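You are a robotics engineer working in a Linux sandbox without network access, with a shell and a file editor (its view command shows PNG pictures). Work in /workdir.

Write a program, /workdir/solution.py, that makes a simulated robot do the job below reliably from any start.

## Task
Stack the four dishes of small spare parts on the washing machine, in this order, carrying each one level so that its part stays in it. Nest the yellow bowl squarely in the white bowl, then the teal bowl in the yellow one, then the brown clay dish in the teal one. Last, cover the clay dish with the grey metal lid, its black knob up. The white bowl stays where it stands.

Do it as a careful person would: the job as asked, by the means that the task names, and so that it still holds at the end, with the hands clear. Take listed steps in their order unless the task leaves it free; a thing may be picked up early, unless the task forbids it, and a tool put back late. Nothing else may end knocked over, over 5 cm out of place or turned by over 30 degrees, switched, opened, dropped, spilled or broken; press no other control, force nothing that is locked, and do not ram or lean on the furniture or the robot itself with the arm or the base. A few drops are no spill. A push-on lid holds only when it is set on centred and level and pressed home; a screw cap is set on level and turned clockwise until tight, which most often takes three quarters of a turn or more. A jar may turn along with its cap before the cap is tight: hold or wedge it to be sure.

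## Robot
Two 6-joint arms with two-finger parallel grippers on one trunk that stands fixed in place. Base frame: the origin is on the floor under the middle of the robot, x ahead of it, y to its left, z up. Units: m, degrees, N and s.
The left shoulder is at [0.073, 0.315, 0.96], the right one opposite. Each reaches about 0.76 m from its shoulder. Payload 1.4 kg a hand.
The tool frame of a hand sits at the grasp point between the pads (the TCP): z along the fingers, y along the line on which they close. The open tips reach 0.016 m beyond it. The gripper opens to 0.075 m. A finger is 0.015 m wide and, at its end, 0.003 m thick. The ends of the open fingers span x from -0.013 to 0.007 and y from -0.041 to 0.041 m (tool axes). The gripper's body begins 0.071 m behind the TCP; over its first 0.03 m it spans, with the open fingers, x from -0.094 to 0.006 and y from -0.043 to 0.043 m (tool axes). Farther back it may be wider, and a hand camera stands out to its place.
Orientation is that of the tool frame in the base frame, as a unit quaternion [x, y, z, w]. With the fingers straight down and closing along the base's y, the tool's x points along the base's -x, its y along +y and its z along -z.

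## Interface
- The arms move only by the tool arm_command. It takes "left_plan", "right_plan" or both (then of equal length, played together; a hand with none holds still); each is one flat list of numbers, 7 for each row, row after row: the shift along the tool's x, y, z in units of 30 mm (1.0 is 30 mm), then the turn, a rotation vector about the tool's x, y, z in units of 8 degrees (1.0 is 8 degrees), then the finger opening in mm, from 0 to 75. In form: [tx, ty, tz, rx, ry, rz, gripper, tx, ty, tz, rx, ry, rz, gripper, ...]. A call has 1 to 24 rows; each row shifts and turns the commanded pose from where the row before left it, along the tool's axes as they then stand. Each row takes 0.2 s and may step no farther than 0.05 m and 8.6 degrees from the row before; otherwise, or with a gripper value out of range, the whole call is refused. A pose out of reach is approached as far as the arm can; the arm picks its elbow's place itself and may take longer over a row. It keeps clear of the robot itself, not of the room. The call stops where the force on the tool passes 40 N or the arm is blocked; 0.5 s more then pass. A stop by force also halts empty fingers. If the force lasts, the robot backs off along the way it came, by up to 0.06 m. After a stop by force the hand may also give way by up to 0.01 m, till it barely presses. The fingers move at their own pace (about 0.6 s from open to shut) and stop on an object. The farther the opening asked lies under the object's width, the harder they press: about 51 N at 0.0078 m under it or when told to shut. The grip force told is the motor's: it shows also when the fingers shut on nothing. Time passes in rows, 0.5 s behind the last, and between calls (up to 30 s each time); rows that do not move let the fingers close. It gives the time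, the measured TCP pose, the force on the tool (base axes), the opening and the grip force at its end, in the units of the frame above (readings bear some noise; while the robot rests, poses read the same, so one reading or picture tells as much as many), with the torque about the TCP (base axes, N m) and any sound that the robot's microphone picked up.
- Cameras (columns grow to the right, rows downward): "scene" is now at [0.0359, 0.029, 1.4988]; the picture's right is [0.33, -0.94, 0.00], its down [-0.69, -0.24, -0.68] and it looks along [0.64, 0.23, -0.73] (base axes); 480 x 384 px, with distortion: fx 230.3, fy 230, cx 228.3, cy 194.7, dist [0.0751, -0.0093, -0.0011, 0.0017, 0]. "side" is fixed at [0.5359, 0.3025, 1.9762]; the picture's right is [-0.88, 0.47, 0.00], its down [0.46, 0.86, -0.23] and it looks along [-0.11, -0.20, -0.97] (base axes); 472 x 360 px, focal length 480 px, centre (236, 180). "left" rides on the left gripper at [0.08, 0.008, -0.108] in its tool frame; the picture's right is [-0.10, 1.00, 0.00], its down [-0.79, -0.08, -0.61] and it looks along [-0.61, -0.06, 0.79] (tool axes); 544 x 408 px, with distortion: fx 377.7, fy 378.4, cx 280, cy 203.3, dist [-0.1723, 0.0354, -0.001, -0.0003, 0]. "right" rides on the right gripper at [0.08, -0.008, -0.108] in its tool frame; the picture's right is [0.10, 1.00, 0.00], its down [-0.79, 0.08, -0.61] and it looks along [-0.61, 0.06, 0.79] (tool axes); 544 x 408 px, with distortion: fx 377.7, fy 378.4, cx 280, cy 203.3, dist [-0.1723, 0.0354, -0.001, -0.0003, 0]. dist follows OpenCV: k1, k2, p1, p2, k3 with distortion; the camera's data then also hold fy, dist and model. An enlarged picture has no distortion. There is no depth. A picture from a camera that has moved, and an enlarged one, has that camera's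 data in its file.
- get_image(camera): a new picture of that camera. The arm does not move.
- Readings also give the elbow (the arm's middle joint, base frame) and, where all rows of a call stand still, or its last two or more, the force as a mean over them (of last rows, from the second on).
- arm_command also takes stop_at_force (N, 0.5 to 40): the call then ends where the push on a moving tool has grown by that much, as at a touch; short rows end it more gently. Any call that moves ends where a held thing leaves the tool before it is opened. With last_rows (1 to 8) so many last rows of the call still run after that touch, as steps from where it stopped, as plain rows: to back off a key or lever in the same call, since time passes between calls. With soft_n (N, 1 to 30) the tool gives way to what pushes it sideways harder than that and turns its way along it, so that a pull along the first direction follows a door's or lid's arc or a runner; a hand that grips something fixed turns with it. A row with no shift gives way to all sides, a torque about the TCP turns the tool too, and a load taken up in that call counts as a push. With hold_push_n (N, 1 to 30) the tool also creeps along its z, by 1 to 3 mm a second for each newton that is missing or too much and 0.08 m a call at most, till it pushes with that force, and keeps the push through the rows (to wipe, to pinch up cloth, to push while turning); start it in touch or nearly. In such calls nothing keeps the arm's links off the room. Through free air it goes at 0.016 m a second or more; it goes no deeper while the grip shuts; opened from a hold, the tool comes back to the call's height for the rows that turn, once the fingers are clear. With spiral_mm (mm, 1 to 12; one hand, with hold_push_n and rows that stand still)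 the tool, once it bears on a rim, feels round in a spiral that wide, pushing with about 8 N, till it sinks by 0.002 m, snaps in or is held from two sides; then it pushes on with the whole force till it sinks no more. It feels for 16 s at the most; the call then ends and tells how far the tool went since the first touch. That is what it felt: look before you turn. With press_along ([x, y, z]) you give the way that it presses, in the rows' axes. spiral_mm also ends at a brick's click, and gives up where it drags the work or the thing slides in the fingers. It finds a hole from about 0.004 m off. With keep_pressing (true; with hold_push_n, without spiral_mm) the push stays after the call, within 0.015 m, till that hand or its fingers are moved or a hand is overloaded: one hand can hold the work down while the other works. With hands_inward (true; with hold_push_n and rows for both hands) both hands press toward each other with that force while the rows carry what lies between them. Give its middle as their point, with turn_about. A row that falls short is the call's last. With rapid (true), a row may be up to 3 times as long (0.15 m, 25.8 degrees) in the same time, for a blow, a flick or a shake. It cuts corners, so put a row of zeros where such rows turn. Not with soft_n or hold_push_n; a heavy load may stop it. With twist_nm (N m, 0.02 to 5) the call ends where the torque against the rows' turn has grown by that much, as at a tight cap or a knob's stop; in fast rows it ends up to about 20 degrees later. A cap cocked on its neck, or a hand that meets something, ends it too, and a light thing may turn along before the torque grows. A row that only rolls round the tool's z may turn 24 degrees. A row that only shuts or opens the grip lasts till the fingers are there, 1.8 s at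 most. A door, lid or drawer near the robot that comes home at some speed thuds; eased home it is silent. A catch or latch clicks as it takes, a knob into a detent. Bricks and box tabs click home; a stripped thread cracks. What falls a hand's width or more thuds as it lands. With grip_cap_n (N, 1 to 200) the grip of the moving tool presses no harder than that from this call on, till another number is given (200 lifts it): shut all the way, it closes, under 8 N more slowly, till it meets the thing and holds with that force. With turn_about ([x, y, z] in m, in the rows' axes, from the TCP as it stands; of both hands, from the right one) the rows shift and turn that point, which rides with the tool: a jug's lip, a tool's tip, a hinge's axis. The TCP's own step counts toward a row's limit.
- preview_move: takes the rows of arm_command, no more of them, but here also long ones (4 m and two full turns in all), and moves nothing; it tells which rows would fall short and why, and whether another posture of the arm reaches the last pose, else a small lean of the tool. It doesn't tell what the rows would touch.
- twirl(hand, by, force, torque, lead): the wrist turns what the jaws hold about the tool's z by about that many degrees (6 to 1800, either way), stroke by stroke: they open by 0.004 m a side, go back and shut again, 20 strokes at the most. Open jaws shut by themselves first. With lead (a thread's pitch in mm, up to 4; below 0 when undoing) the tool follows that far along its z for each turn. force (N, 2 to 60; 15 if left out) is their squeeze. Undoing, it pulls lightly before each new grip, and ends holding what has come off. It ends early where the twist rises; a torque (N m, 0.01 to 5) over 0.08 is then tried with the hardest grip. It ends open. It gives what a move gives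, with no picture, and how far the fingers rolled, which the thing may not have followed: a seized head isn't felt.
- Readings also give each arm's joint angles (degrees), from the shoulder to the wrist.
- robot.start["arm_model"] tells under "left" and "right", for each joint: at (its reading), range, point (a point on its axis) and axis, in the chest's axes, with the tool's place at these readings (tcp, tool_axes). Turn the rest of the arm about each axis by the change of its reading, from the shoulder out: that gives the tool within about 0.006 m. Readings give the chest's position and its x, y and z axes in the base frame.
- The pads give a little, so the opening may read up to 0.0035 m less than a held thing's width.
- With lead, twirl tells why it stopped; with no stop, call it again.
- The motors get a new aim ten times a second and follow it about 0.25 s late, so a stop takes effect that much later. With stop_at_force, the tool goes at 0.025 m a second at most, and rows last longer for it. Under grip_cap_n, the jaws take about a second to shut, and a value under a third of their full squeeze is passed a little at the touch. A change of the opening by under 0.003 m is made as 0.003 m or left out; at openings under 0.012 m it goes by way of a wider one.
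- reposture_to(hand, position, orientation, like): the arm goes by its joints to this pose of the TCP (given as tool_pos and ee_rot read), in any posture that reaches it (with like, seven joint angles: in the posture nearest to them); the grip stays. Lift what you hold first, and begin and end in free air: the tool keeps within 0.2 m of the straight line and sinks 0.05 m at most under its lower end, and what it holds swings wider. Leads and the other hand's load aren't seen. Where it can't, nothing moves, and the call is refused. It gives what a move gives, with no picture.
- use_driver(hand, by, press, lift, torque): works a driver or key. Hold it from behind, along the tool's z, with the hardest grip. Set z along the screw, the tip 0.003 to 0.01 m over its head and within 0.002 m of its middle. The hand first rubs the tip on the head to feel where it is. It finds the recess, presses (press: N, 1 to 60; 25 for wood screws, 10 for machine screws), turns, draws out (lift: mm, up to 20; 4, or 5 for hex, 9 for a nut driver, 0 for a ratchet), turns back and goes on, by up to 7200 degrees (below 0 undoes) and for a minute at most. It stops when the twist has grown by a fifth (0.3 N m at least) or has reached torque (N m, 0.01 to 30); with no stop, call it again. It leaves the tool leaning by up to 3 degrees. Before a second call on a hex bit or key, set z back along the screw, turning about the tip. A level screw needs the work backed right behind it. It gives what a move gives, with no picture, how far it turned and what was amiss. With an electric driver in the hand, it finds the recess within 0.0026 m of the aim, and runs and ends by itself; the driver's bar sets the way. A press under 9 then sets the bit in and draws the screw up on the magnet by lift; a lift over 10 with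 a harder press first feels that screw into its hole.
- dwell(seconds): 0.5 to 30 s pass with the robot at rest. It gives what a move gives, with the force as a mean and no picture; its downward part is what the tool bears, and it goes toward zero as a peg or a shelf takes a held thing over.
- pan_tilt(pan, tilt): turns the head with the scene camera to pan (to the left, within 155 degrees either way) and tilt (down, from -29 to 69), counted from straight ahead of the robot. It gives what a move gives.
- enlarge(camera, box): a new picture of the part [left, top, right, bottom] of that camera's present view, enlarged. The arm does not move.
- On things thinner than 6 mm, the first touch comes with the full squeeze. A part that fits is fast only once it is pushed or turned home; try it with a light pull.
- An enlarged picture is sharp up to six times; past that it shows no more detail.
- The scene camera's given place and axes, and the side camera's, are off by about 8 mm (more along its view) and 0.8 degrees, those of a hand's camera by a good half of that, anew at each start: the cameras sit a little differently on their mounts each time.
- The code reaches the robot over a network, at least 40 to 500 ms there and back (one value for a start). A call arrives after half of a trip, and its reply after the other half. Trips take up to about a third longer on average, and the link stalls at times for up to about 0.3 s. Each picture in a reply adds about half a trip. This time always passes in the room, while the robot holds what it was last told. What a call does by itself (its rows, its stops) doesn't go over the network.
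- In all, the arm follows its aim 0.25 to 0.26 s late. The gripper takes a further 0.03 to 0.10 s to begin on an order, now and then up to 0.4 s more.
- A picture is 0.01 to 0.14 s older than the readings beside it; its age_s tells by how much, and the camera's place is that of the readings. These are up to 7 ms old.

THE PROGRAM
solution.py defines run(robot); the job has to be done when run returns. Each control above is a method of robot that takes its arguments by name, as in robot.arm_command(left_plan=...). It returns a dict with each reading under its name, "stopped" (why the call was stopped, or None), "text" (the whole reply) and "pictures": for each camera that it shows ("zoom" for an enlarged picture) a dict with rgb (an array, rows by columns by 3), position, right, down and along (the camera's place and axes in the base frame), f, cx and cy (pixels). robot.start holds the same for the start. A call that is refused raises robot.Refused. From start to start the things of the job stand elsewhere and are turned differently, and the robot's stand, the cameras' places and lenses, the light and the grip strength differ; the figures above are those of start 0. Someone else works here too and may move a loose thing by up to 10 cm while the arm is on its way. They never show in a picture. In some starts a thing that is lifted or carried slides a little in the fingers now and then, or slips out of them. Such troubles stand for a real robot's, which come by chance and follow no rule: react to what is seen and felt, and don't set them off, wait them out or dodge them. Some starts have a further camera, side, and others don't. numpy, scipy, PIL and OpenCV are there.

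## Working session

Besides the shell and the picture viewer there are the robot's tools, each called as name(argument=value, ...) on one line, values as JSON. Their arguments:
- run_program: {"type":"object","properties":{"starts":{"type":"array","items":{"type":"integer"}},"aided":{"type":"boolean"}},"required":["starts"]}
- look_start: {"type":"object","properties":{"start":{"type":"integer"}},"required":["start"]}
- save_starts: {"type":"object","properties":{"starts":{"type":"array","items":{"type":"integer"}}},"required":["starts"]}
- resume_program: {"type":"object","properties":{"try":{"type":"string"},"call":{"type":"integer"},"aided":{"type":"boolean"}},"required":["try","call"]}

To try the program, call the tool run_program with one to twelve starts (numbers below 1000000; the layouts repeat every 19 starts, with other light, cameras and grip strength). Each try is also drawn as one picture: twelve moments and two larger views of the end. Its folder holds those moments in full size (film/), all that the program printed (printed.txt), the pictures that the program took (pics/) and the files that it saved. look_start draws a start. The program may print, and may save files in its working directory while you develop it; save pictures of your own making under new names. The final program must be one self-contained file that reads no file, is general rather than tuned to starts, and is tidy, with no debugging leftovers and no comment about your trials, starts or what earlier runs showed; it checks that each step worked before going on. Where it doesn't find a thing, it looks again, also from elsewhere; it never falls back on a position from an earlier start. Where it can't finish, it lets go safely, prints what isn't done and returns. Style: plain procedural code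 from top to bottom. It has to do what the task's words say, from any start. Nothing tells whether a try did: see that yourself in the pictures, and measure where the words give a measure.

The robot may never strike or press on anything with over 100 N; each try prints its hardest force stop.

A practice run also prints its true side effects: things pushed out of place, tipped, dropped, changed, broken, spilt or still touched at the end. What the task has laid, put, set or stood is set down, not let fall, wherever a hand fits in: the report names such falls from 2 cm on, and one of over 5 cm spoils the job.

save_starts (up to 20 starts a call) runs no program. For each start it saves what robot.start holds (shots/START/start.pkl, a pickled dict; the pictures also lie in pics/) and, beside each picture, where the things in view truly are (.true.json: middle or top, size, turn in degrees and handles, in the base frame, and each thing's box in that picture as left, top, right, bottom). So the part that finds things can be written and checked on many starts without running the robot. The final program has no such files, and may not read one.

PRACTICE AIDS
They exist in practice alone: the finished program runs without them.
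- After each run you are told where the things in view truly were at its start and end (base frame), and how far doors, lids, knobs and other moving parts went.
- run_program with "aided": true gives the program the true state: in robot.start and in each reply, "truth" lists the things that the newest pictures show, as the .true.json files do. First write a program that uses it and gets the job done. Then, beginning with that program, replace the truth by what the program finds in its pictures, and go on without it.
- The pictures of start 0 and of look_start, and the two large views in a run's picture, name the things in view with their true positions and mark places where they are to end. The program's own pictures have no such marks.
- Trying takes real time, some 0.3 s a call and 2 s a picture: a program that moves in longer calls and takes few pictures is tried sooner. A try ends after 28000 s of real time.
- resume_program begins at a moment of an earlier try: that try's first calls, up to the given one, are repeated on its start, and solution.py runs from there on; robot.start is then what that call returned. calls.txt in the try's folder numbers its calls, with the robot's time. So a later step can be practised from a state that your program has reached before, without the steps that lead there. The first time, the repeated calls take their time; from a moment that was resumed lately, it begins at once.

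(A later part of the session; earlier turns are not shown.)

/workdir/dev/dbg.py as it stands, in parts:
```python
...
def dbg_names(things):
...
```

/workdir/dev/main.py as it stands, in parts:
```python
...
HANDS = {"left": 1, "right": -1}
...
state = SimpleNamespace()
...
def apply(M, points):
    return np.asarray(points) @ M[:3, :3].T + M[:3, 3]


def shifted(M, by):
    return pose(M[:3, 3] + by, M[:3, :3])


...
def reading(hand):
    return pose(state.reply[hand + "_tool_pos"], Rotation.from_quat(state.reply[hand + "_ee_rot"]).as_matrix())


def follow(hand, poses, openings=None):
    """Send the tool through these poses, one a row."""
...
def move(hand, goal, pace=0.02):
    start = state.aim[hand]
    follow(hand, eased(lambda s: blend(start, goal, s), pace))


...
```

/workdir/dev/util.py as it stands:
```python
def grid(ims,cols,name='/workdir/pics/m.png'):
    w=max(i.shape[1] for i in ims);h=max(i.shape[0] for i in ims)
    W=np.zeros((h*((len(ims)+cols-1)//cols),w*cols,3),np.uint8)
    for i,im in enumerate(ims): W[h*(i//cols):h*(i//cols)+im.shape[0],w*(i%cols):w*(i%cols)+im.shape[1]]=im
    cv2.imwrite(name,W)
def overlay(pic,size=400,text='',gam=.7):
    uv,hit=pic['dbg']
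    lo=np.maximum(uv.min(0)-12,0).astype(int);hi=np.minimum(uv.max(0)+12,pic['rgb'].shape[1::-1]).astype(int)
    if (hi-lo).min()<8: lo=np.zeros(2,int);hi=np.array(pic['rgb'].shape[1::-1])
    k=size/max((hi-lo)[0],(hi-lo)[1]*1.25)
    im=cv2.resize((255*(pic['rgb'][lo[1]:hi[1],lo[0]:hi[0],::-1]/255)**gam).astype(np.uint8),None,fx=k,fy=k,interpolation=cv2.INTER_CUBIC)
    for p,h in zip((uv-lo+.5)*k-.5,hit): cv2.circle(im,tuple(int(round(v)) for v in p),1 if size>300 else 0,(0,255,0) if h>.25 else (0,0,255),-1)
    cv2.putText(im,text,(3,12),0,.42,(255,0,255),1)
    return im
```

```bash
cd /workdir && cut -c1-220 runs/007_start0/printed.txt | grep -v '^\.\.\.\.'
```

```text
  fit 0 left fingers d [ 0.3  2.9 -1.3] tilt  m 0.82 c 0.00 dbt 0.6
  fit 1 right fingers d [ 5.1  1.1 -5.1] tilt  m 0.91 c 0.00 dbt 0.5
  fit 3 scene yellow d [ 11.3   5.6 -14.9] tilt [0.5 0.7] m 0.80 c 0.97 dbt 1.5 err [  3.   1. -15.]
  fit 4 scene teal d [ 14.3  -2.5 -12.4] tilt [0.7 0.2] m 0.73 c 0.97 dbt 1.6 err [  6.   3. -12.]
  fit 5 scene clay d [ 23.5  10.1 -25.2] tilt [-0.5  0.7] m 0.50 c 0.91 dbt 1.7 err [ 14.   8. -25.]
  fit 6 scene lid d [  7.5  -4.5 -12.2] tilt [0.2 0.5] m 0.83 c 1.00 dbt 1.1 err [  8.   2. -12.]
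  fit 7 scene white d [ 11.6   1.3 -12.2] tilt [0.6 0.2] m 0.82 c 0.98 dbt 1.4 err [  4.   2. -12.]
plan yellow left 120 120 40 0.3
  fit 8 left yellow d [ 1.2 -2.7 21.7] tilt [-1.3  1.5] m 0.81 c 1.00 dbt 0.6 err [ 6. -2.  7.]
  fit 9 left yellow d [-1.1  2.5 -0.4] tilt [-1.5  1.4] m 0.80 c 1.00 dbt 0.5 err [5. 1. 6.]
  fit 10 left yellow d [ 0.4  2.6 -1.8] tilt [-1.7  1.5] m 0.71 c 0.97 dbt 1.4 err [5. 3. 5.]
  before close t 33.0 w 0.045 0.0 F [-4.6, -0.2, 0.6] lag [-0. -1.  3.] | white [0.51, 0.114, 0.883] -1 90.0 | yellow [0.45, 0.314, 0.883] 0 90.0
  closed t 35.1 w 0.0021 51.1 F [-1.2, -0.3, 0.4] lag [ 1. -1.  2.] | white [0.51, 0.114, 0.883] -1 90.0 | yellow [0.461, 0.322, 0.885] 4 104.0
  fit 11 left yellow d [2.8 4.2 4.6] tilt [2.1 5.1] m 0.56 c 1.00 dbt 1.7 err [-4. -3.  8.]
  lifted t 36.8 w 0.0021 51.4 F [3.1, -1.0, -1.7] lag [-4. -2. -9.] | white [0.51, 0.114, 0.883] -1 90.0 | yellow [0.455, 0.321, 0.898] 6 104.0
  fit 12 scene yellow d [  7.2   9.8 -10.4] tilt [4.7 4.9] m 0.72 c 0.92 dbt 2.2 err [  3.   2. -15.]
  fit 13 scene yellow d [ 0.7  2.7 -0.5] tilt [-0.3  0.1] m 0.73 c 0.94 dbt 2.0 err [  4.   2. -14.]
  beside t 39.6 w 0.0021 50.9 F [0.2, 0.8, -2.7] lag [-3. -0. -9.] | white [0.51, 0.114, 0.883] 0 90.0 | yellow [0.461, 0.286, 0.967] 1 100.0
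  fit 14 scene yellow d [ 3.9 -0.2 -0.6] tilt [ 1.6 -2.2] m 0.73 c 0.93 dbt 1.9 err [  4.   3. -12.]
   held - seat [ 3.  3. 70.] [ 1.6 -2.2]
  down t 45.3 w 0.0018 51.5 F [-0.7, 1.0, 0.4] lag [-2.  2. -1.] | white [0.51, 0.114, 0.883] 0 90.0 | yellow [0.513, 0.115, 0.966] 3 80.0
  fit 15 scene yellow d [-0.5 -2.6 -0.9] tilt [-0.1  0.2] m 0.75 c 0.94 dbt 1.8 err [  4.   3. -13.]
   held - seat [ 0.5 -2.5 68.3] [-0.1  0.2]
  down t 48.5 w 0.0018 51.3 F [3.1, -2.5, 1.5] lag [-2. -1. -7.] | white [0.51, 0.114, 0.883] 0 90.0 | yellow [0.51, 0.111, 0.965] 1 80.0
  fit 16 scene yellow d [ 1.1  0.3 -0. ] tilt [-0.3  0.1] m 0.57 c 0.93 dbt 2.1 err [  4.   3. -14.]
   held - seat [ 1.   0.5 10.3] [-0.3  0.1]
  down t 53.6 w 0.0018 51.5 F [-6.6, 2.3, -2.5] lag [-3.  0. -3.] | white [0.51, 0.114, 0.883] 0 90.0 | yellow [0.51, 0.114, 0.908] 1 79.0
  fit 17 scene yellow d [-0.2  0.7  0.1] tilt [-0.3  0.2] m 0.52 c 0.93 dbt 2.1 err [  4.   2. -13.]
   held - seat [1.2 0.  6.1] [-0.3  0.2]
  down t 56.6 w 0.0018 51.2 F [0.2, -0.4, 1.9] lag [-0. -0.  4.] | white [0.51, 0.114, 0.883] 0 90.0 | yellow [0.51, 0.114, 0.903] 1 80.0
  fit 18 scene yellow d [0.4 0.5 1.1] tilt [-0.5  0.5] m 0.49 c 0.93 dbt 2.2 err [  4.   2. -13.]
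   held - seat [ 1.8 -0.4  4.3] [-0.5  0.5]
  seated t 59.7 w 0.0018 50.9 F [-2.7, 1.3, 4.1] lag [ 2. -2. 13.] | white [0.51, 0.114, 0.883] 0 90.0 | yellow [0.511, 0.114, 0.901] 1 80.0
  released t 62.0 w 0.0239 0.0 F [0.3, 0.0, 0.5] lag [ 2. -2. 13.] | white [0.51, 0.114, 0.883] 0 90.0 | yellow [0.511, 0.114, 0.901] 1 80.0
  fit 19 scene yellow d [1.2 0.2 4. ] tilt [-1.1  1. ] m 0.60 c 1.00 dbt 1.5 err [  4.   2. -13.]
  clear t 74.9 w 0.0749 0.1 F [0.1, -0.3, 0.4] lag [-0. -3.  1.] | white [0.51, 0.114, 0.883] -1 90.0 | yellow [0.511, 0.114, 0.901] 1 80.0
   placed - seat [ 2.4 -0.9  4. ] [-1.1  1. ]
plan teal right -130 -130 45 0.8
  fit 20 right teal d [ -1.5 -15.2  -3.5] tilt [3.7 1.1] m 0.83 c 1.00 dbt 0.7 err [  3. -12. -16.]
  fit 21 right teal d [4.3 2.9 1.3] tilt [3.5 0.6] m 0.75 c 1.00 dbt 1.8 err [  8.  -9. -15.]
  fit 22 right teal d [3.  2.1 2.2] tilt [3.3 0.4] m 0.73 c 1.00 dbt 1.4 err [ 11.  -7. -12.]
  before close t 97.6 w 0.045 0.0 F [-0.8, -0.7, -0.2] lag [-1.  1.  3.] | yellow [0.511, 0.114, 0.901] 1 80.0 | teal [0.63, -0.076, 0.883] 0 90.0
  closed t 100.3 w 0.0049 50.5 F [-5.1, -1.6, -0.9] lag [-1. -0.  3.] | yellow [0.511, 0.114, 0.901] 1 80.0 | teal [0.636, -0.081, 0.884] 1 83.0
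  fit 23 right teal d [ 3.7 -3.9  2.1] tilt [ 5.7 -0. ] m 0.71 c 1.00 dbt 1.7 err [  8.  -5. -11.]
  lifted t 102.2 w 0.0047 51.1 F [-8.2, -4.2, -4.1] lag [ -4.  -1. -10.] | yellow [0.511, 0.114, 0.901] 1 80.0 | teal [0.633, -0.082, 0.894] 2 83.0
  fit 24 scene teal d [ 2.5 -5.8 -9.8] tilt [ 3.3 -0.2] m 0.56 c 0.89 dbt 2.5 err [  4.   4. -10.]
  fit 25 scene teal d [ 1.7  0.4 -5.3] tilt [ 1.6 -0.4] m 0.67 c 0.90 dbt 2.1 err [  5.   4. -12.]
  beside t 105.2 w 0.0044 50.6 F [-0.4, -1.6, -4.0] lag [ -2.  -2. -13.] | yellow [0.511, 0.114, 0.901] 1 80.0 | teal [0.607, -0.036, 0.973] 1 89.0
  fit 26 scene teal d [-4.2  3.1  0. ] tilt [0.7 0.5] m 0.72 c 0.86 dbt 1.9 err [  2.   2. -11.]
   held - seat [-6.9  3.6 50.6] [0.7 0.5]
  down t 111.5 w 0.0042 50.7 F [-2.0, -1.8, 0.6] lag [-2. -3.  1.] | yellow [0.511, 0.114, 0.901] 1 80.0 | teal [0.507, 0.117, 0.979] 1 106.0
  fit 27 scene teal d [-0.9  1.6 -1.1] tilt [-0.2  0.4] m 0.74 c 0.86 dbt 1.9 err [  3.   3. -12.]
   held - seat [-1.   2.3 44.7] [-0.2  0.4]
  down t 114.5 w 0.0042 51.4 F [3.2, 4.3, 0.4] lag [ -1.   0. -12.] | yellow [0.511, 0.114, 0.901] 1 80.0 | teal [0.512, 0.115, 0.974] 1 106.0
  fit 28 scene teal d [ 0.6 -0.5 -0.8] tilt [-0.5 -0.1] m 0.68 c 0.84 dbt 1.9 err [  4.   3. -13.]
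   held - seat [ 0.3 -0.4  9.7] [-0.5 -0.1]
  down t 118.5 w 0.0042 50.9 F [1.3, 1.1, -0.5] lag [ -4.  -0. -13.] | yellow [0.511, 0.114, 0.901] 1 80.0 | teal [0.512, 0.112, 0.94] 2 106.0
  fit 29 scene teal d [ 0.  -0.4  0.3] tilt [-0.8 -0.8] m 0.69 c 0.84 dbt 2.0 err [  5.   2. -14.]
   held - seat [ 2.2  1.5 10.5] [-0.8 -0.8]
  down t 121.6 w 0.0042 51.6 F [-5.7, -4.7, -2.1] lag [-3. -0.  3.] | yellow [0.511, 0.114, 0.901] 1 80.0 | teal [0.513, 0.114, 0.942] 2 106.0
  fit 30 scene teal d [-0.4  0.1  0.2] tilt [-0.  -0.5] m 0.66 c 0.84 dbt 2.0 err [  4.   3. -13.]
   held - seat [-0.6  1.9  1.6] [-0.  -0.5]
  seated t 124.6 w 0.0042 50.7 F [-5.2, -2.7, -0.3] lag [-4.  4.  6.] | yellow [0.51, 0.114, 0.899] 0 80.0 | teal [0.511, 0.114, 0.932] 1 106.0
  released t 126.5 w 0.0242 0.1 F [0.1, 0.9, 0.8] lag [-2.  2.  5.] | yellow [0.51, 0.114, 0.899] 0 80.0 | teal [0.511, 0.114, 0.932] 1 106.0
  fit 31 scene teal d [-0.6  1.4  0.8] tilt [-0.4 -0.4] m 0.80 c 0.96 dbt 1.4 err [  4.   3. -13.]
  clear t 140.9 w 0.0749 0.0 F [1.0, 0.2, 0.8] lag [ 1.  1. -0.] | yellow [0.51, 0.114, 0.899] 0 80.0 | teal [0.511, 0.114, 0.932] 1 106.0
   placed - seat [-0.1  1.9  0.8] [-0.4 -0.4]
plan clay left 120 120 40 2.9
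  fit 32 left clay d [-6.4 -7.  31.7] tilt [-2.5  2. ] m 0.53 c 0.93 dbt 0.5 err [8. 1. 6.]
  fit 33 left clay d [3.4 0.3 0.5] tilt [-1.8  1.7] m 0.51 c 0.96 dbt 0.5 err [11.  1.  7.]
  fit 34 left clay d [-0.5  2.3 -0.2] tilt [-2.   1.5] m 0.55 c 0.89 dbt 0.6 err [11.  3.  7.]
  before close t 159.2 w 0.045 0.1 F [1.0, -0.7, 0.5] lag [-0. -3.  4.] | teal [0.511, 0.114, 0.932] 1 106.0 | clay [0.63, 0.294, 0.878] 0 90.0
  closed t 161.4 w 0.0044 50.5 F [-1.5, -0.6, -0.4] lag [ 1. -3.  5.] | teal [0.511, 0.114, 0.932] 1 106.0 | clay [0.636, 0.298, 0.879] 1 97.0
  fit 35 left clay d [6.  4.6 1.1] tilt [2.8 1.8] m 0.58 c 0.95 dbt 0.4 err [11.  2.  7.]
  lifted t 163.1 w 0.0044 51.3 F [-0.4, -0.7, -3.0] lag [-10.  -3. -15.] | teal [0.511, 0.114, 0.932] 1 106.0 | clay [0.623, 0.3, 0.881] 5 98.0
  fit 36 scene clay d [ -6.9   4.7 -20.2] tilt [4.6 0.6] m 0.42 c 0.82 dbt 2.1 err [ 11.   7. -23.]
  fit 37 scene clay d [-5.5  0.5  6.3] tilt [ 3.1 -1.4] m 0.47 c 0.81 dbt 1.7 err [  5.   4. -15.]
  beside t 167.2 w 0.0044 50.6 F [-0.1, 0.7, -4.9] lag [ -8.   3. -29.] | teal [0.511, 0.114, 0.932] 1 106.0 | clay [0.605, 0.263, 1.001] 3 94.0
  fit 38 scene clay d [3.3 1.9 0.9] tilt [ 0.6 -1.9] m 0.51 c 0.89 dbt 1.3 err [  6.   3. -15.]
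   held - seat [-1.2  5.2 36.7] [ 0.6 -1.9]
  down t 173.5 w 0.0044 50.7 F [3.6, -0.9, -1.3] lag [-10.   6. -24.] | teal [0.511, 0.114, 0.932] 1 106.0 | clay [0.509, 0.118, 1.003] 2 76.0
  fit 39 scene clay d [ 0.4  0.1 -0.5] tilt [ 0.9 -0.8] m 0.51 c 0.86 dbt 1.2 err [  6.   3. -14.]
   held - seat [-2.1  1.7 37.1] [ 0.9 -0.8]
  down t 176.6 w 0.0044 51.0 F [2.9, -1.1, -2.1] lag [ -7.   6. -22.] | teal [0.511, 0.114, 0.932] 1 106.0 | clay [0.508, 0.115, 1.003] 1 76.0
  fit 40 scene clay d [-1.6 -1.1  0.9] tilt [ 1.3 -0.6] m 0.51 c 0.88 dbt 1.2 err [  5.   3. -14.]
   held - seat [-6.2  0.1  6.7] [ 1.3 -0.6]
  down t 180.6 w 0.0044 50.7 F [2.0, -1.3, -1.6] lag [-11.   5. -21.] | teal [0.511, 0.114, 0.932] 1 107.0 | clay [0.505, 0.114, 0.972] 1 76.0
  fit 41 scene clay d [-0.2 -1.2 -0.1] tilt [ 0.3 -0.3] m 0.51 c 0.87 dbt 1.2 err [  5.   3. -14.]
   held - seat [-2.4 -0.6  2.8] [ 0.3 -0.3]
  down t 183.7 w 0.0044 50.6 F [1.0, -1.1, -0.7] lag [-12.   3. -16.] | teal [0.511, 0.114, 0.932] 2 107.0 | clay [0.508, 0.113, 0.968] 1 76.0
  fit 42 scene clay d [ 0.1 -0.3  0.2] tilt [-0.2  0.4] m 0.49 c 0.87 dbt 1.3 err [  5.   3. -14.]
   held - seat [-0.5 -0.8  2. ] [-0.2  0.4]
  seated t 186.8 w 0.0044 51.2 F [-4.5, 1.2, -1.9] lag [-13.   2.  -9.] | teal [0.513, 0.113, 0.931] 2 108.0 | clay [0.51, 0.113, 0.968] 1 76.0
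  released t 188.3 w 0.0237 0.1 F [-2.4, 0.0, -1.7] lag [-5. -0. -4.] | teal [0.513, 0.113, 0.931] 2 108.0 | clay [0.508, 0.114, 0.965] 4 75.0
  fit 43 scene clay d [-0.  -0.8 -1. ] tilt [ 4.1 -1.1] m 0.57 c 0.91 dbt 1.2 err [  6.   3. -14.]
  clear t 199.9 w 0.0746 0.0 F [-2.1, -2.1, -4.9] lag [ 0. -2.  0.] | teal [0.513, 0.113, 0.931] 2 108.0 | clay [0.508, 0.114, 0.965] 4 75.0
   placed - seat [-4.   0.2 -0.8] [ 4.1 -1.1]
plan lid left 90 90 40 0.3
  fit 44 left lid d [ -9.9 -14.   21.4] tilt [0.6 2.7] m 0.76 c 1.00 dbt 0.6 err [ -2. -12.   9.]
  fit 45 left lid d [-1.9 -0.6 -0.2] tilt [0.6 2.8] m 0.74 c 1.00 dbt 0.4 err [ -4. -12.   9.]
  fit 46 left lid d [ 0.2  1.3 -0.7] tilt [0.5 2.8] m 0.71 c 1.00 dbt 0.3 err [ -4. -11.   8.]
  before close t 224.2 w 0.0746 0.0 F [-1.3, 1.2, -2.4] lag [ -2.   2. -13.] | clay [0.508, 0.114, 0.965] 4 75.0 | lid [0.45, -0.096, 0.873] 0 90.0
  closed t 226.2 w 0.0322 50.5 F [3.8, -4.0, 0.2] lag [ -2.   1. -10.] | clay [0.508, 0.114, 0.965] 4 75.0 | lid [0.448, -0.098, 0.873] 0 90.0
  fit 47 left lid d [-0.7 -0.5  1.1] tilt [1.1 2.2] m 0.65 c 1.00 dbt 0.3 err [-2. -9.  9.]
  lifted t 227.9 w 0.0322 50.5 F [-2.7, 2.9, -3.8] lag [ -3.   3. -18.] | clay [0.508, 0.114, 0.965] 4 75.0 | lid [0.446, -0.096, 0.89] 1 90.0
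  fit 48 scene lid d [-3.8  0.4 -8.7] tilt [-0.1 -0.1] m 0.44 c 1.00 dbt 1.5 err [  8.   2. -13.]
  fit 49 scene lid d [-3.6 -1.9  2.4] tilt [-1.   0.9] m 0.54 c 1.00 dbt 1.3 err [  7.   3. -11.]
  beside t 232.1 w 0.0322 50.5 F [-7.6, 6.5, -6.2] lag [-4. -1. -1.] | clay [0.508, 0.114, 0.965] 4 75.0 | lid [0.458, -0.062, 1.048] 1 95.0
  fit 50 scene lid d [-0.7 -2.3 -0.8] tilt [-0.4  1.4] m 0.53 c 1.00 dbt 1.5 err [  7.   4. -14.]
   held - seat [ 3.9 -3.2 17.8] [-0.4  1.4]
  down t 237.8 w 0.0322 50.9 F [-4.9, 2.0, -4.8] lag [ -1.  -1. -12.] | clay [0.508, 0.114, 0.965] 4 75.0 | lid [0.508, 0.111, 1.03] 1 115.0
  fit 51 scene lid d [0.2 1.2 1.4] tilt [ 0.4 -0.2] m 0.52 c 1.00 dbt 1.6 err [  7.   4. -14.]
   held - seat [ 4.3  0.6 20.9] [ 0.4 -0.2]
  down t 240.8 w 0.0322 51.0 F [-8.1, 4.1, -7.1] lag [-3.  1. -1.] | clay [0.508, 0.114, 0.965] 4 75.0 | lid [0.509, 0.114, 1.033] 1 114.0
  fit 52 scene lid d [-0.6  1.1 -1.2] tilt [ 2.6 -1.3] m 0.50 c 1.00 dbt 1.7 err [  7.   4. -14.]
   held - seat [-2.9  0.9  8. ] [ 2.6 -1.3]
  down t 244.2 w 0.0322 50.6 F [0.0, 1.1, -3.0] lag [ -1.   1. -15.] | clay [0.508, 0.114, 0.965] 4 75.0 | lid [0.503, 0.114, 1.02] 3 114.0
  fit 53 scene lid d [ 0.2 -0.2 -0. ] tilt [-0.5  0.1] m 0.49 c 1.00 dbt 1.7 err [  7.   4. -15.]
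   held - seat [ 0.4 -0.5  8.2] [-0.5  0.1]
  down t 247.6 w 0.0322 50.6 F [-2.4, 1.0, -1.9] lag [-2. -0. -3.] | clay [0.508, 0.114, 0.965] 4 75.0 | lid [0.505, 0.113, 1.021] 1 114.0
  fit 54 scene lid d [-3.6  0.8  1.8] tilt [ 3.4 -1.7] m 0.49 c 1.00 dbt 1.5 err [  6.   4. -13.]
   held - seat [-1.4 -1.   5.1] [ 3.4 -1.7]
  seated t 250.7 w 0.0322 51.5 F [4.1, -2.3, 3.2] lag [ 5. -3.  8.] | clay [0.508, 0.114, 0.964] 4 75.0 | lid [0.506, 0.112, 1.016] 4 114.0
  released t 253.3 w 0.0546 0.1 F [1.2, -0.8, 0.7] lag [ 5. -3.  8.] | clay [0.508, 0.114, 0.964] 4 75.0 | lid [0.506, 0.112, 1.015] 4 114.0
  fit 55 scene lid d [ 0.  -0.9  3.8] tilt [ 3.5 -1.6] m 0.76 c 1.00 dbt 1.2 err [  7.   4. -14.]
  clear t 264.7 w 0.0746 0.0 F [-0.9, 0.6, -0.8] lag [-0. -2.  1.] | clay [0.508, 0.114, 0.964] 4 75.0 | lid [0.506, 0.112, 1.015] 4 114.0
   placed - seat [-0.3 -0.7  3.8] [ 3.5 -1.6]
```

View /workdir/runs/007_start0/film.png

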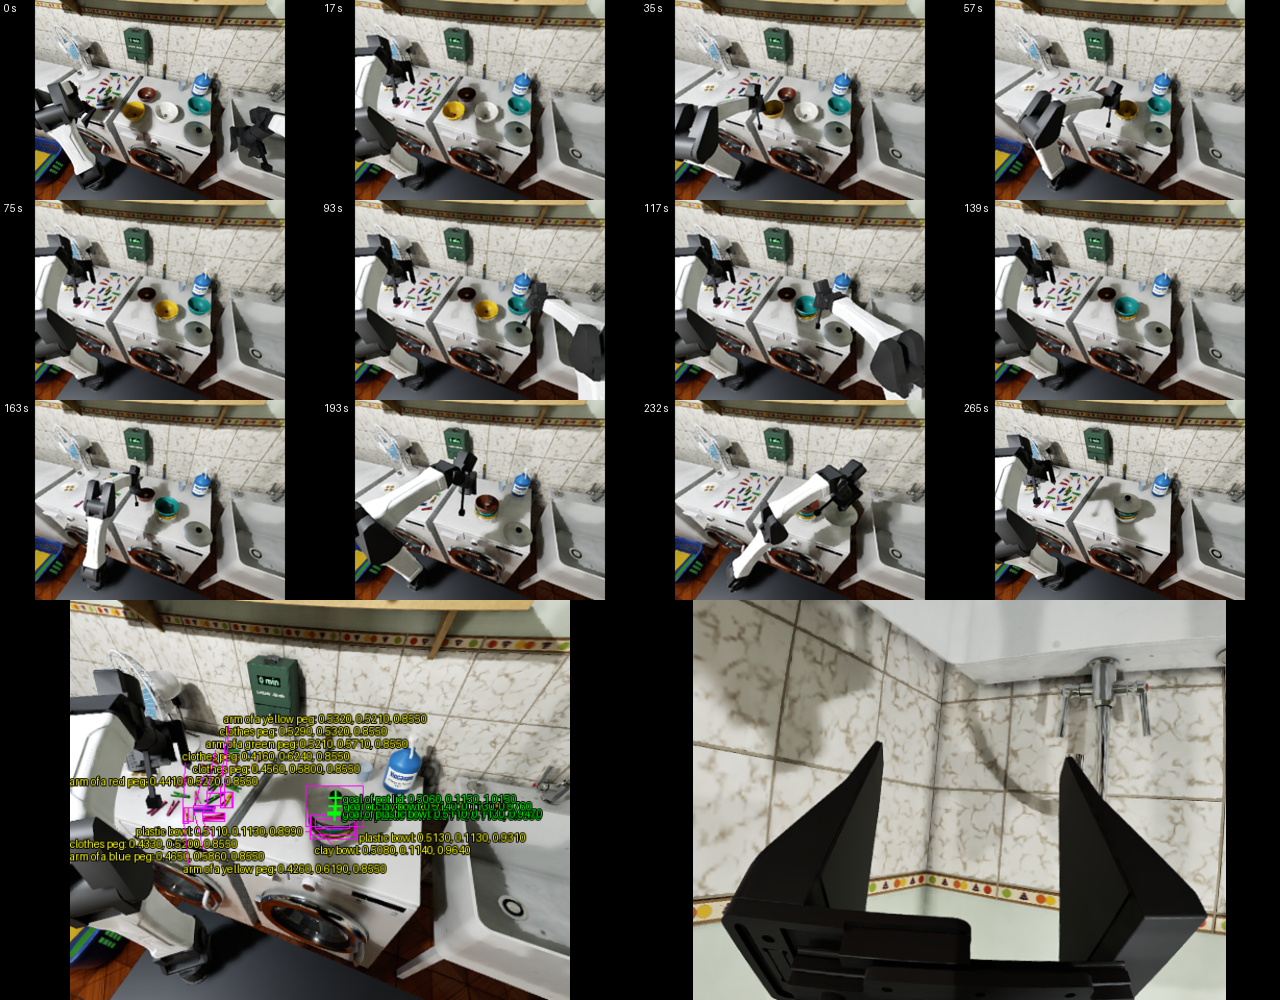

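```bash
cd /workdir && cat > dev/lg.py <<'E'
exec(open('/workdir/solution.py').read())
exec(open('/workdir/dev/util.py').read())
import glob,sys
def load(run):
    d=sorted(glob.glob('/workdir/runs/%03d_*'%int(run)))[0]
    L=pickle.load(open(d+'/log.pkl','rb'))
    return L
def getpic(L,n):
    p=dict(L['pics'][n]['pic']);p['rgb']=cv2.imdecode(L['pics'][n]['png'],1);return p
def fitpic(L,f):
    p=getpic(L,f['n']);p['position']=f['position'];p['dbg']=f['dbg'];return p
E
cat > dev/pp.py <<'E'
exec(open('/workdir/dev/lg.py').read())
L=load(sys.argv[1]);cols=int(sys.argv[2]);w=int(sys.argv[3]);ims=[]
for a in sys.argv[4:]:
    if a[0]=='f':
        for f in L['fits']:
            if f['n']==int(a[1:]): ims.append(overlay(fitpic(L,f),w,'%d %s'%(f['n'],f['name'])))
    else:
        im=getpic(L,int(a))['rgb'][...,::-1];k=w/im.shape[1];im=cv2.resize(im,None,fx=k,fy=k,interpolation=cv2.INTER_AREA).copy();cv2.putText(im,a,(3,14),0,.5,(255,0,255),1);ims.append(im)
grid(ims,cols)
E
python3 dev/pp.py 7 4 380 3 8 9 10 11 12 13 14 16 18 19 31
python3 - <<'E'
exec(open('/workdir/dev/lg.py').read())
L=load(7)
last={}
for m in L['moves']:
    for n in ('button','washer','reel','nut'):
        t=m['truth'].get(n)
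        if t and (n not in last or last[n]!=t):
            last[n]=t
            if n=='button': print(m['t'],n,{k:v for k,v in t.items() if k not in ('name','box')}, m['truth'].get('yellow',{}).get('centre'))
E
```

```text
19.2 button {'centre': [0.45, 0.314, 0.857], 'size': [0.022, 0.022, 0.004], 'yaw': 90.0, 'tilt': 0, 'foot_top_z': [0.855, 0.859]} [0.45, 0.314, 0.883]
35.1 button {'centre': [0.467, 0.33, 0.859], 'size': [0.022, 0.022, 0.004], 'yaw': 119.0, 'tilt': 4, 'foot_top_z': [0.855, 0.862]} [0.461, 0.322, 0.885]
36.8 button {'centre': [0.46, 0.328, 0.871], 'size': [0.022, 0.022, 0.004], 'yaw': 119.0, 'tilt': 6, 'foot_top_z': [0.867, 0.874]} [0.455, 0.321, 0.898]
39.6 button {'centre': [0.482, 0.294, 0.941], 'size': [0.022, 0.022, 0.004], 'yaw': -68.0, 'tilt': 179, 'foot_top_z': [0.939, 0.944]} [0.461, 0.286, 0.967]
44.3 button {'centre': [0.536, 0.119, 0.945], 'size': [0.022, 0.022, 0.004], 'yaw': -88.0, 'tilt': 177, 'foot_top_z': [0.942, 0.948]} [0.514, 0.117, 0.971]
45.3 button {'centre': [0.535, 0.117, 0.94], 'size': [0.022, 0.022, 0.004], 'yaw': -88.0, 'tilt': 177, 'foot_top_z': [0.937, 0.942]} [0.513, 0.115, 0.966]
46.6 button {'centre': [0.53, 0.111, 0.93], 'size': [0.022, 0.022, 0.004], 'yaw': -89.0, 'tilt': 179, 'foot_top_z': [0.928, 0.932]} [0.509, 0.11, 0.956]
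47.6 button {'centre': [0.533, 0.11, 0.939], 'size': [0.022, 0.022, 0.004], 'yaw': -88.0, 'tilt': 179, 'foot_top_z': [0.936, 0.941]} [0.511, 0.109, 0.964]
48.5 button {'centre': [0.532, 0.111, 0.939], 'size': [0.022, 0.022, 0.004], 'yaw': -88.0, 'tilt': 179, 'foot_top_z': [0.937, 0.941]} [0.51, 0.111, 0.965]
51.7 button {'centre': [0.533, 0.114, 0.893], 'size': [0.022, 0.022, 0.004], 'yaw': -88.0, 'tilt': 178, 'foot_top_z': [0.891, 0.896]} [0.51, 0.114, 0.918]
52.6 button {'centre': [0.532, 0.115, 0.882], 'size': [0.022, 0.022, 0.004], 'yaw': -88.0, 'tilt': 179, 'foot_top_z': [0.879, 0.884]} [0.51, 0.114, 0.907]
54.7 button {'centre': [0.532, 0.115, 0.88], 'size': [0.022, 0.022, 0.004], 'yaw': -88.0, 'tilt': 179, 'foot_top_z': [0.877, 0.882]} [0.51, 0.114, 0.906]
55.7 button {'centre': [0.532, 0.115, 0.879], 'size': [0.022, 0.022, 0.004], 'yaw': -88.0, 'tilt': 179, 'foot_top_z': [0.876, 0.881]} [0.51, 0.114, 0.904]
56.6 button {'centre': [0.532, 0.115, 0.877], 'size': [0.022, 0.022, 0.004], 'yaw': -88.0, 'tilt': 179, 'foot_top_z': [0.875, 0.88]} [0.51, 0.114, 0.903]
57.8 button {'centre': [0.532, 0.114, 0.876], 'size': [0.022, 0.022, 0.004], 'yaw': -88.0, 'tilt': 179, 'foot_top_z': [0.873, 0.878]} [0.51, 0.114, 0.901]
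58.7 button {'centre': [0.533, 0.114, 0.876], 'size': [0.022, 0.022, 0.004], 'yaw': -88.0, 'tilt': 179, 'foot_top_z': [0.873, 0.878]} [0.511, 0.114, 0.901]
117.6 button {'centre': [0.533, 0.114, 0.875], 'size': [0.022, 0.022, 0.004], 'yaw': -88.0, 'tilt': 179, 'foot_top_z': [0.873, 0.878]} [0.511, 0.114, 0.901]
121.6 button {'centre': [0.533, 0.114, 0.875], 'size': [0.022, 0.022, 0.004], 'yaw': -88.0, 'tilt': 179, 'foot_top_z': [0.873, 0.877]} [0.511, 0.114, 0.901]
122.7 button {'centre': [0.531, 0.115, 0.873], 'size': [0.022, 0.022, 0.004], 'yaw': -88.0, 'tilt': 180, 'foot_top_z': [0.871, 0.875]} [0.51, 0.114, 0.899]
124.6 button {'centre': [0.532, 0.115, 0.873], 'size': [0.022, 0.022, 0.004], 'yaw': -88.0, 'tilt': 180, 'foot_top_z': [0.871, 0.875]} [0.51, 0.114, 0.899]
184.8 button {'centre': [0.533, 0.114, 0.873], 'size': [0.022, 0.022, 0.004], 'yaw': -88.0, 'tilt': 180, 'foot_top_z': [0.871, 0.875]} [0.511, 0.113, 0.899]
```

View /workdir/pics/m.png

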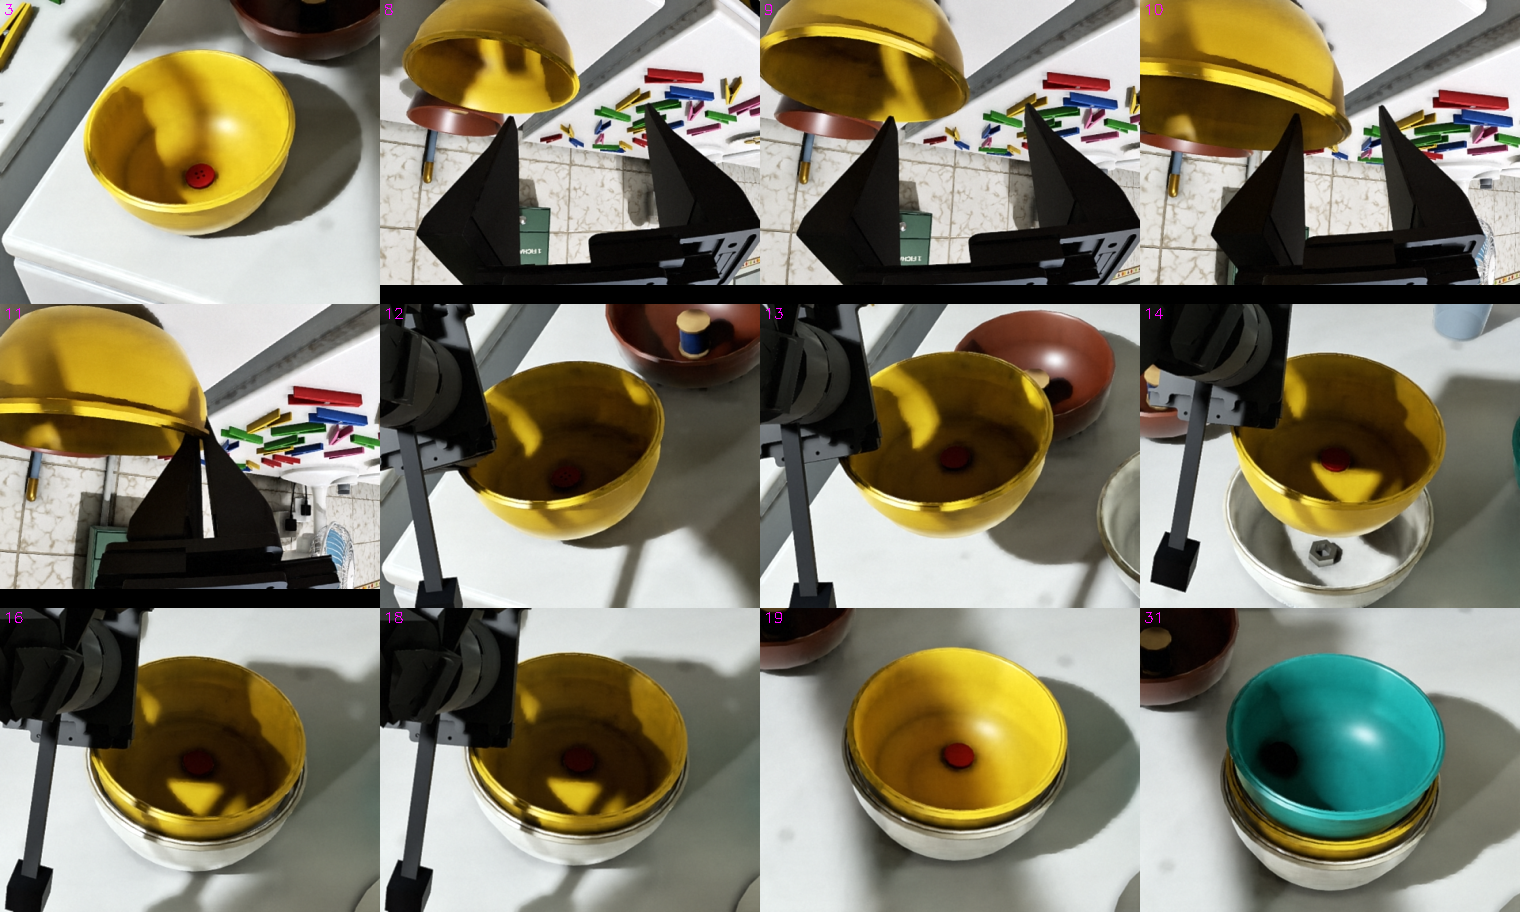

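```bash
cd /workdir && cat > dev/parts.py <<'E'
exec(open('/workdir/dev/lg.py').read())
L=load(sys.argv[1])
last={}
for m in L['moves']:
    for n,d in (('button','yellow'),('washer','teal'),('reel','clay'),('nut','white')):
        t=m['truth'].get(n);u=m['truth'].get(d)
        if t and u:
            rel=(np.subtract(t['centre'],u['centre'])*1000).round(0);key=(*rel,t['tilt'])
            if n not in last or np.abs(np.subtract(last[n],key)).max()>=2.5:
                last[n]=key
                print(m['t'],n,rel,'tilt',t['tilt'],'yaw',t['yaw'],'| dish',u['centre'],u['tilt'],u['yaw'],t['size'] if m['t']<20 else '')
E
python3 dev/parts.py 7; sed -n 20,50p runs/007_start0/calls.txt | cut -c1-200; ls runs/007_start0 runs/007_start0/film
```

```text
19.2 button [  0.   0. -26.] tilt 0 yaw 90.0 | dish [0.45, 0.314, 0.883] 0 90.0 [0.022, 0.022, 0.004]
19.2 reel [ 0.  0. -7.] tilt 0 yaw 90.0 | dish [0.63, 0.294, 0.878] 0 90.0 [0.028, 0.028, 0.032]
35.1 button [  6.   8. -26.] tilt 4 yaw 119.0 | dish [0.461, 0.322, 0.885] 4 104.0 
39.6 button [ 21.   8. -26.] tilt 179 yaw -68.0 | dish [0.461, 0.286, 0.967] 1 100.0 
39.6 nut [  0.   0. -24.] tilt 0 yaw 90.0 | dish [0.51, 0.114, 0.883] 0 90.0 
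44.3 button [ 22.   2. -26.] tilt 177 yaw -88.0 | dish [0.514, 0.117, 0.971] 3 80.0 
44.3 washer [  0.   0. -26.] tilt 0 yaw 90.0 | dish [0.63, -0.076, 0.883] 0 90.0 
100.3 washer [  4.   0. -26.] tilt 1 yaw 80.0 | dish [0.636, -0.081, 0.884] 1 83.0 
105.2 washer [ 19.  33. -21.] tilt 25 yaw 67.0 | dish [0.607, -0.036, 0.973] 1 89.0 
109.5 washer [  9.  38. -20.] tilt 26 yaw 85.0 | dish [0.509, 0.116, 0.994] 2 106.0 
122.7 button [ 21.   1. -26.] tilt 180 yaw -88.0 | dish [0.51, 0.114, 0.899] 0 80.0 
161.4 reel [ 6.  0. -7.] tilt 1 yaw 101.0 | dish [0.636, 0.298, 0.879] 1 97.0 
163.1 reel [ 6.  0. -8.] tilt 5 yaw 101.0 | dish [0.623, 0.3, 0.881] 5 98.0 
172.6 reel [ 6. -2. -7.] tilt 2 yaw 80.0 | dish [0.509, 0.119, 1.003] 2 76.0 
20 24.4 s arm_command
21 25.4 s arm_command
22 26.4 s arm_command
23 27.3 s arm_command
24 28.3 s arm_command
25 28.3 s get_image
26 29.4 s arm_command
27 31.0 s arm_command
28 31.9 s arm_command
29 32.0 s get_image
30 33.0 s arm_command
31 35.1 s arm_command
32 36.8 s arm_command
33 36.9 s get_image
34 37.1 s enlarge
35 39.6 s arm_command
36 39.7 s enlarge
37 44.3 s arm_command
38 45.3 s arm_command
39 45.4 s enlarge
40 46.6 s arm_command
41 47.6 s arm_command
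42 48.5 s arm_command
43 48.6 s enlarge
44 51.7 s arm_command
45 52.6 s arm_command
46 53.6 s arm_command
47 53.6 s enlarge
48 54.7 s arm_command
49 55.7 s arm_command
50 56.6 s arm_command
runs/007_start0:
calls.txt
film
film.png
log.pkl
pics
printed.txt
solution.py

runs/007_start0/film:
00_0s.png
01_17s.png
02_35s.png
03_57s.png
04_75s.png
05_93s.png
06_117s.png
07_139s.png
08_163s.png
09_193s.png
10_232s.png
11_265s.png
```

```bash
cd /workdir && cat > dev/exp1.py <<'E'

def plain_run(robot):
    state.robot, state.reply = robot, robot.dwell(seconds=0.5)
    state.aim = {hand: reading(hand) for hand in HANDS}
    state.opening = {"left": 0, "right": 75}
    state.mount = {}
    h = "left"
    def rep(tag):
        t = dbg_names(robot.enlarge(camera="scene", box=[150, 150, 300, 270]).get("truth"))
        b, y = t.get("button"), t.get("yellow")
        print(tag, state.reply["time_s"], b and y and ((np.subtract(b["centre"], y["centre"]) * 1000).round(), b["tilt"], b["yaw"], y["centre"], y["tilt"], y["yaw"]))
    rep("start")
    for pace in (0.003, 0.005, 0.008, 0.011, 0.015, 0.02):
        for d in ((0, 0, 0.07), (0.04, -0.06, 0), (-0.04, 0.06, 0), (0, 0, -0.07)):
            move(h, shifted(state.aim[h], d), pace)
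            rep("%s %s" % (pace, d))
E
cat dev/main.py dev/dbg.py dev/exp1.py > solution.py
```

```text
(no output)
```

resume_program(try="007_start0", call=34, aided=true)

```text
start 0: the program ran to its end; ended at 138 s after 54 calls; force stops 0; side effects: mill bowl is still touched; picture: runs/008_start0/film.png
truly, at the start (base frame, m): plastic bowl middle [0.45, 0.314, 0.883], turned 90.0 degrees; breakfast bowl top [0.51, 0.114, 0.855], turned 90.0 degrees; plastic bowl middle [0.63, -0.076, 0.883], turned 90.0 degrees; mill bowl top [0.45, 0.314, 0.855], turned 90.0 degrees; clay bowl middle [0.63, 0.294, 0.878], turned 90.0 degrees; fruit bowl top [0.63, -0.076, 0.855], turned 90.0 degrees; pot lid middle [0.45, -0.096, 0.873], turned 90.0 degrees; tumble dryer power button middle [0.334, 0.62, 0.76], slid to -0.0 (shut 0.0, open 0.002); tumble dryer start button middle [0.334, 0.515, 0.76], slid to -0.0 (shut 0.0, open 0.002); clothes peg middle [0.416, 0.624, 0.855], turned 53.0 degrees; arm of a yellow peg middle [0.426, 0.619, 0.855], turned to -0.0 degrees (shut 0.0, open 22.0); clothes peg middle [0.433, 0.52, 0.855], turned 121.0 degrees; arm of a red peg middle [0.441, 0.527, 0.855], turned to -0.0 degrees (shut 0.0, open 22.0); clothes peg middle [0.456, 0.58, 0.855], turned 113.0 degrees; arm of a blue peg middle [0.465, 0.586, 0.855], turned to -0.0 degrees (shut 0.0, open 22.0); arm of a pink peg middle [0.415, 0.732, 0.855], turned to -0.0 degrees (shut 0.0, open 22.0)
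truly, at the end (base frame, m): plastic bowl middle [0.458, 0.323, 0.904], turned 105.0 degrees; breakfast bowl top [0.51, 0.114, 0.855], turned 90.0 degrees; plastic bowl middle [0.63, -0.076, 0.883], turned 90.0 degrees; mill bowl top [0.457, 0.321, 0.875], turned 105.0 degrees; clay bowl middle [0.63, 0.294, 0.878], turned 90.0 degrees; fruit bowl top [0.63, -0.076, 0.855], turned 90.0 degrees; pot lid middle [0.45, -0.096, 0.873], turned 90.0 degrees; coat button middle [0.478, 0.332, 0.876], turned -172.0 degrees; clothes peg middle [0.433, 0.52, 0.855], turned 121.0 degrees; arm of a red peg middle [0.441, 0.527, 0.855], turned to -0.0 degrees (shut 0.0, open 22.0); washing machine soap drawer middle [0.437, 0.316, 0.77], slid to 0.0 (shut 0.0, open 0.2); clothes peg middle [0.456, 0.58, 0.855], turned 113.0 degrees; thread reel middle [0.63, 0.294, 0.871], turned 90.0 degrees; tumble dryer start button middle [0.334, 0.515, 0.76], slid to -0.0 (shut 0.0, open 0.002); arm of a yellow peg middle [0.426, 0.619, 0.855], turned to -0.0 degrees (shut 0.0, open 22.0); clothes peg middle [0.416, 0.624, 0.855], turned 53.0 degrees
truly, parts that move: tumble dryer power button slides from 0 (shut) to 2 (open) mm: -0 at the start, -0 to -0 on the way, -0 at the end; tumble dryer start button slides from 0 (shut) to 2 (open) mm: -0 at the start, -0 to -0 on the way, -0 at the end; arm of a yellow peg turns from 0 (shut) to 22 (open) degrees: -0 at the start, -0 to -0 on the way, -0 at the end; arm of a red peg turns from 0 (shut) to 22 (open) degrees: -0 at the start, -0 to -0 on the way, -0 at the end; arm of a blue peg turns from 0 (shut) to 22 (open) degrees: -0 at the start, -0 to -0 on the way, -0 at the end; arm of a pink peg turns from 0 (shut) to 22 (open) degrees: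 -0 at the start, -0 to -0 on the way, -0 at the end; washing machine start button slides from 0 (shut) to 2 (open) mm: -0 at the start, -0 to -0 on the way, -0 at the end; arm of a green peg turns from 0 (shut) to 22 (open) degrees: -0 at the start, -0 to -0 on the way, -0 at the end
..................................................................................................................................................................................................................................................................................................................................................................................................................................................................................................................................................................................................................................................................................................................................................................................................................................................................................................................................................................................................................................................................................................................................................................................................................................................................................................................................................................................................................................................................................................................................................................................................................................................................................................................................................................................................................................................................................................................................................................................................................................................................................................................................................................................................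.................................................................................................................................................................................................................................................................................................................................................................................................
```

```bash
cd /workdir && cut -c1-220 runs/008_start0/printed.txt | grep -v '^\.\.\.\.'
```

```text
start 38.2 (array([  5.,   7., -27.]), 6, 119.0, [0.455, 0.321, 0.898], 6, 104.0)
0.003 (0, 0, 0.07) 47.0 (array([ 20.,  10., -28.]), 5, -172.0, [0.455, 0.322, 0.967], 5, 104.0)
0.003 (0.04, -0.06, 0) 56.0 (array([ 20.,  10., -28.]), 4, -173.0, [0.495, 0.267, 0.971], 4, 104.0)
0.003 (-0.04, 0.06, 0) 65.0 (array([ 20.,   9., -28.]), 5, -172.0, [0.457, 0.322, 0.968], 5, 105.0)
0.003 (0, 0, -0.07) 73.8 (array([ 20.,  10., -27.]), 4, -172.0, [0.458, 0.323, 0.904], 4, 105.0)
0.005 (0, 0, 0.07) 79.1 (array([ 20.,   9., -28.]), 5, -172.0, [0.455, 0.323, 0.962], 5, 105.0)
0.005 (0.04, -0.06, 0) 84.5 (array([ 21.,  10., -27.]), 4, -173.0, [0.493, 0.267, 0.97], 4, 104.0)
0.005 (-0.04, 0.06, 0) 90.0 (array([ 20.,   9., -28.]), 5, -172.0, [0.456, 0.322, 0.967], 5, 105.0)
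0.005 (0, 0, -0.07) 95.2 (array([ 20.,   9., -28.]), 4, -172.0, [0.458, 0.323, 0.905], 4, 105.0)
0.008 (0, 0, 0.07) 98.9 (array([ 20.,  10., -28.]), 5, -172.0, [0.455, 0.322, 0.962], 5, 105.0)
0.008 (0.04, -0.06, 0) 102.5 (array([ 20.,  10., -28.]), 4, -173.0, [0.494, 0.266, 0.971], 4, 104.0)
0.008 (-0.04, 0.06, 0) 106.2 (array([ 20.,  10., -28.]), 5, -172.0, [0.456, 0.321, 0.967], 5, 105.0)
0.008 (0, 0, -0.07) 109.8 (array([ 20.,   9., -28.]), 4, -172.0, [0.458, 0.323, 0.904], 4, 105.0)
0.011 (0, 0, 0.07) 112.7 (array([ 20.,  10., -28.]), 5, -172.0, [0.455, 0.322, 0.963], 5, 105.0)
0.011 (0.04, -0.06, 0) 115.5 (array([ 20.,   9., -28.]), 4, -173.0, [0.494, 0.268, 0.971], 4, 104.0)
0.011 (-0.04, 0.06, 0) 118.4 (array([ 20.,   9., -28.]), 5, -172.0, [0.456, 0.322, 0.967], 5, 105.0)
0.011 (0, 0, -0.07) 121.2 (array([ 21.,  10., -28.]), 4, -172.0, [0.458, 0.322, 0.905], 4, 105.0)
0.015 (0, 0, 0.07) 123.5 (array([ 20.,   9., -28.]), 5, -172.0, [0.454, 0.322, 0.962], 5, 105.0)
0.015 (0.04, -0.06, 0) 125.7 (array([ 21.,  10., -27.]), 4, -173.0, [0.494, 0.267, 0.97], 4, 104.0)
0.015 (-0.04, 0.06, 0) 128.0 (array([ 20.,   9., -28.]), 5, -172.0, [0.456, 0.322, 0.967], 5, 105.0)
0.015 (0, 0, -0.07) 130.2 (array([ 20.,  10., -28.]), 4, -172.0, [0.458, 0.322, 0.904], 4, 105.0)
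0.02 (0, 0, 0.07) 132.1 (array([ 20.,   9., -28.]), 5, -172.0, [0.455, 0.322, 0.961], 5, 105.0)
0.02 (0.04, -0.06, 0) 133.9 (array([ 21.,   9., -27.]), 4, -173.0, [0.494, 0.267, 0.97], 4, 104.0)
0.02 (-0.04, 0.06, 0) 135.8 (array([ 20.,   9., -28.]), 5, -172.0, [0.455, 0.322, 0.966], 5, 105.0)
0.02 (0, 0, -0.07) 137.6 (array([ 20.,   9., -28.]), 4, -172.0, [0.458, 0.323, 0.904], 4, 105.0)
```

```bash
cd /workdir && cat > dev/exp1.py <<'E'

def plain_run(robot):
    state.robot, state.reply = robot, robot.dwell(seconds=0.5)
    state.aim = {hand: reading(hand) for hand in HANDS}
    state.opening = {"left": 0, "right": 75}
    state.mount = {}
    h = "left"
    def rep(tag):
        t = dbg_names(state.reply.get("truth"))
        b, y = t.get("button"), t.get("yellow")
        print(tag, state.reply["time_s"], b and y and ((np.subtract(b["centre"], y["centre"]) * 1000).round(), b["tilt"], b["yaw"], y["centre"], y["tilt"], y["yaw"], y["foot_top_z"]),
              y and (apply(np.linalg.inv(reading(h)), y["centre"]) * 1000).round(), state.reply["left_grip_width"], state.reply["left_wrist_force"])
    rep("start")
    for k in range(16):
        follow(h, [shifted(state.aim[h], (0, 0, 0.004))])
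        rep(k)
E
cat dev/main.py dev/dbg.py dev/exp1.py > solution.py
```

```text
(no output)
```

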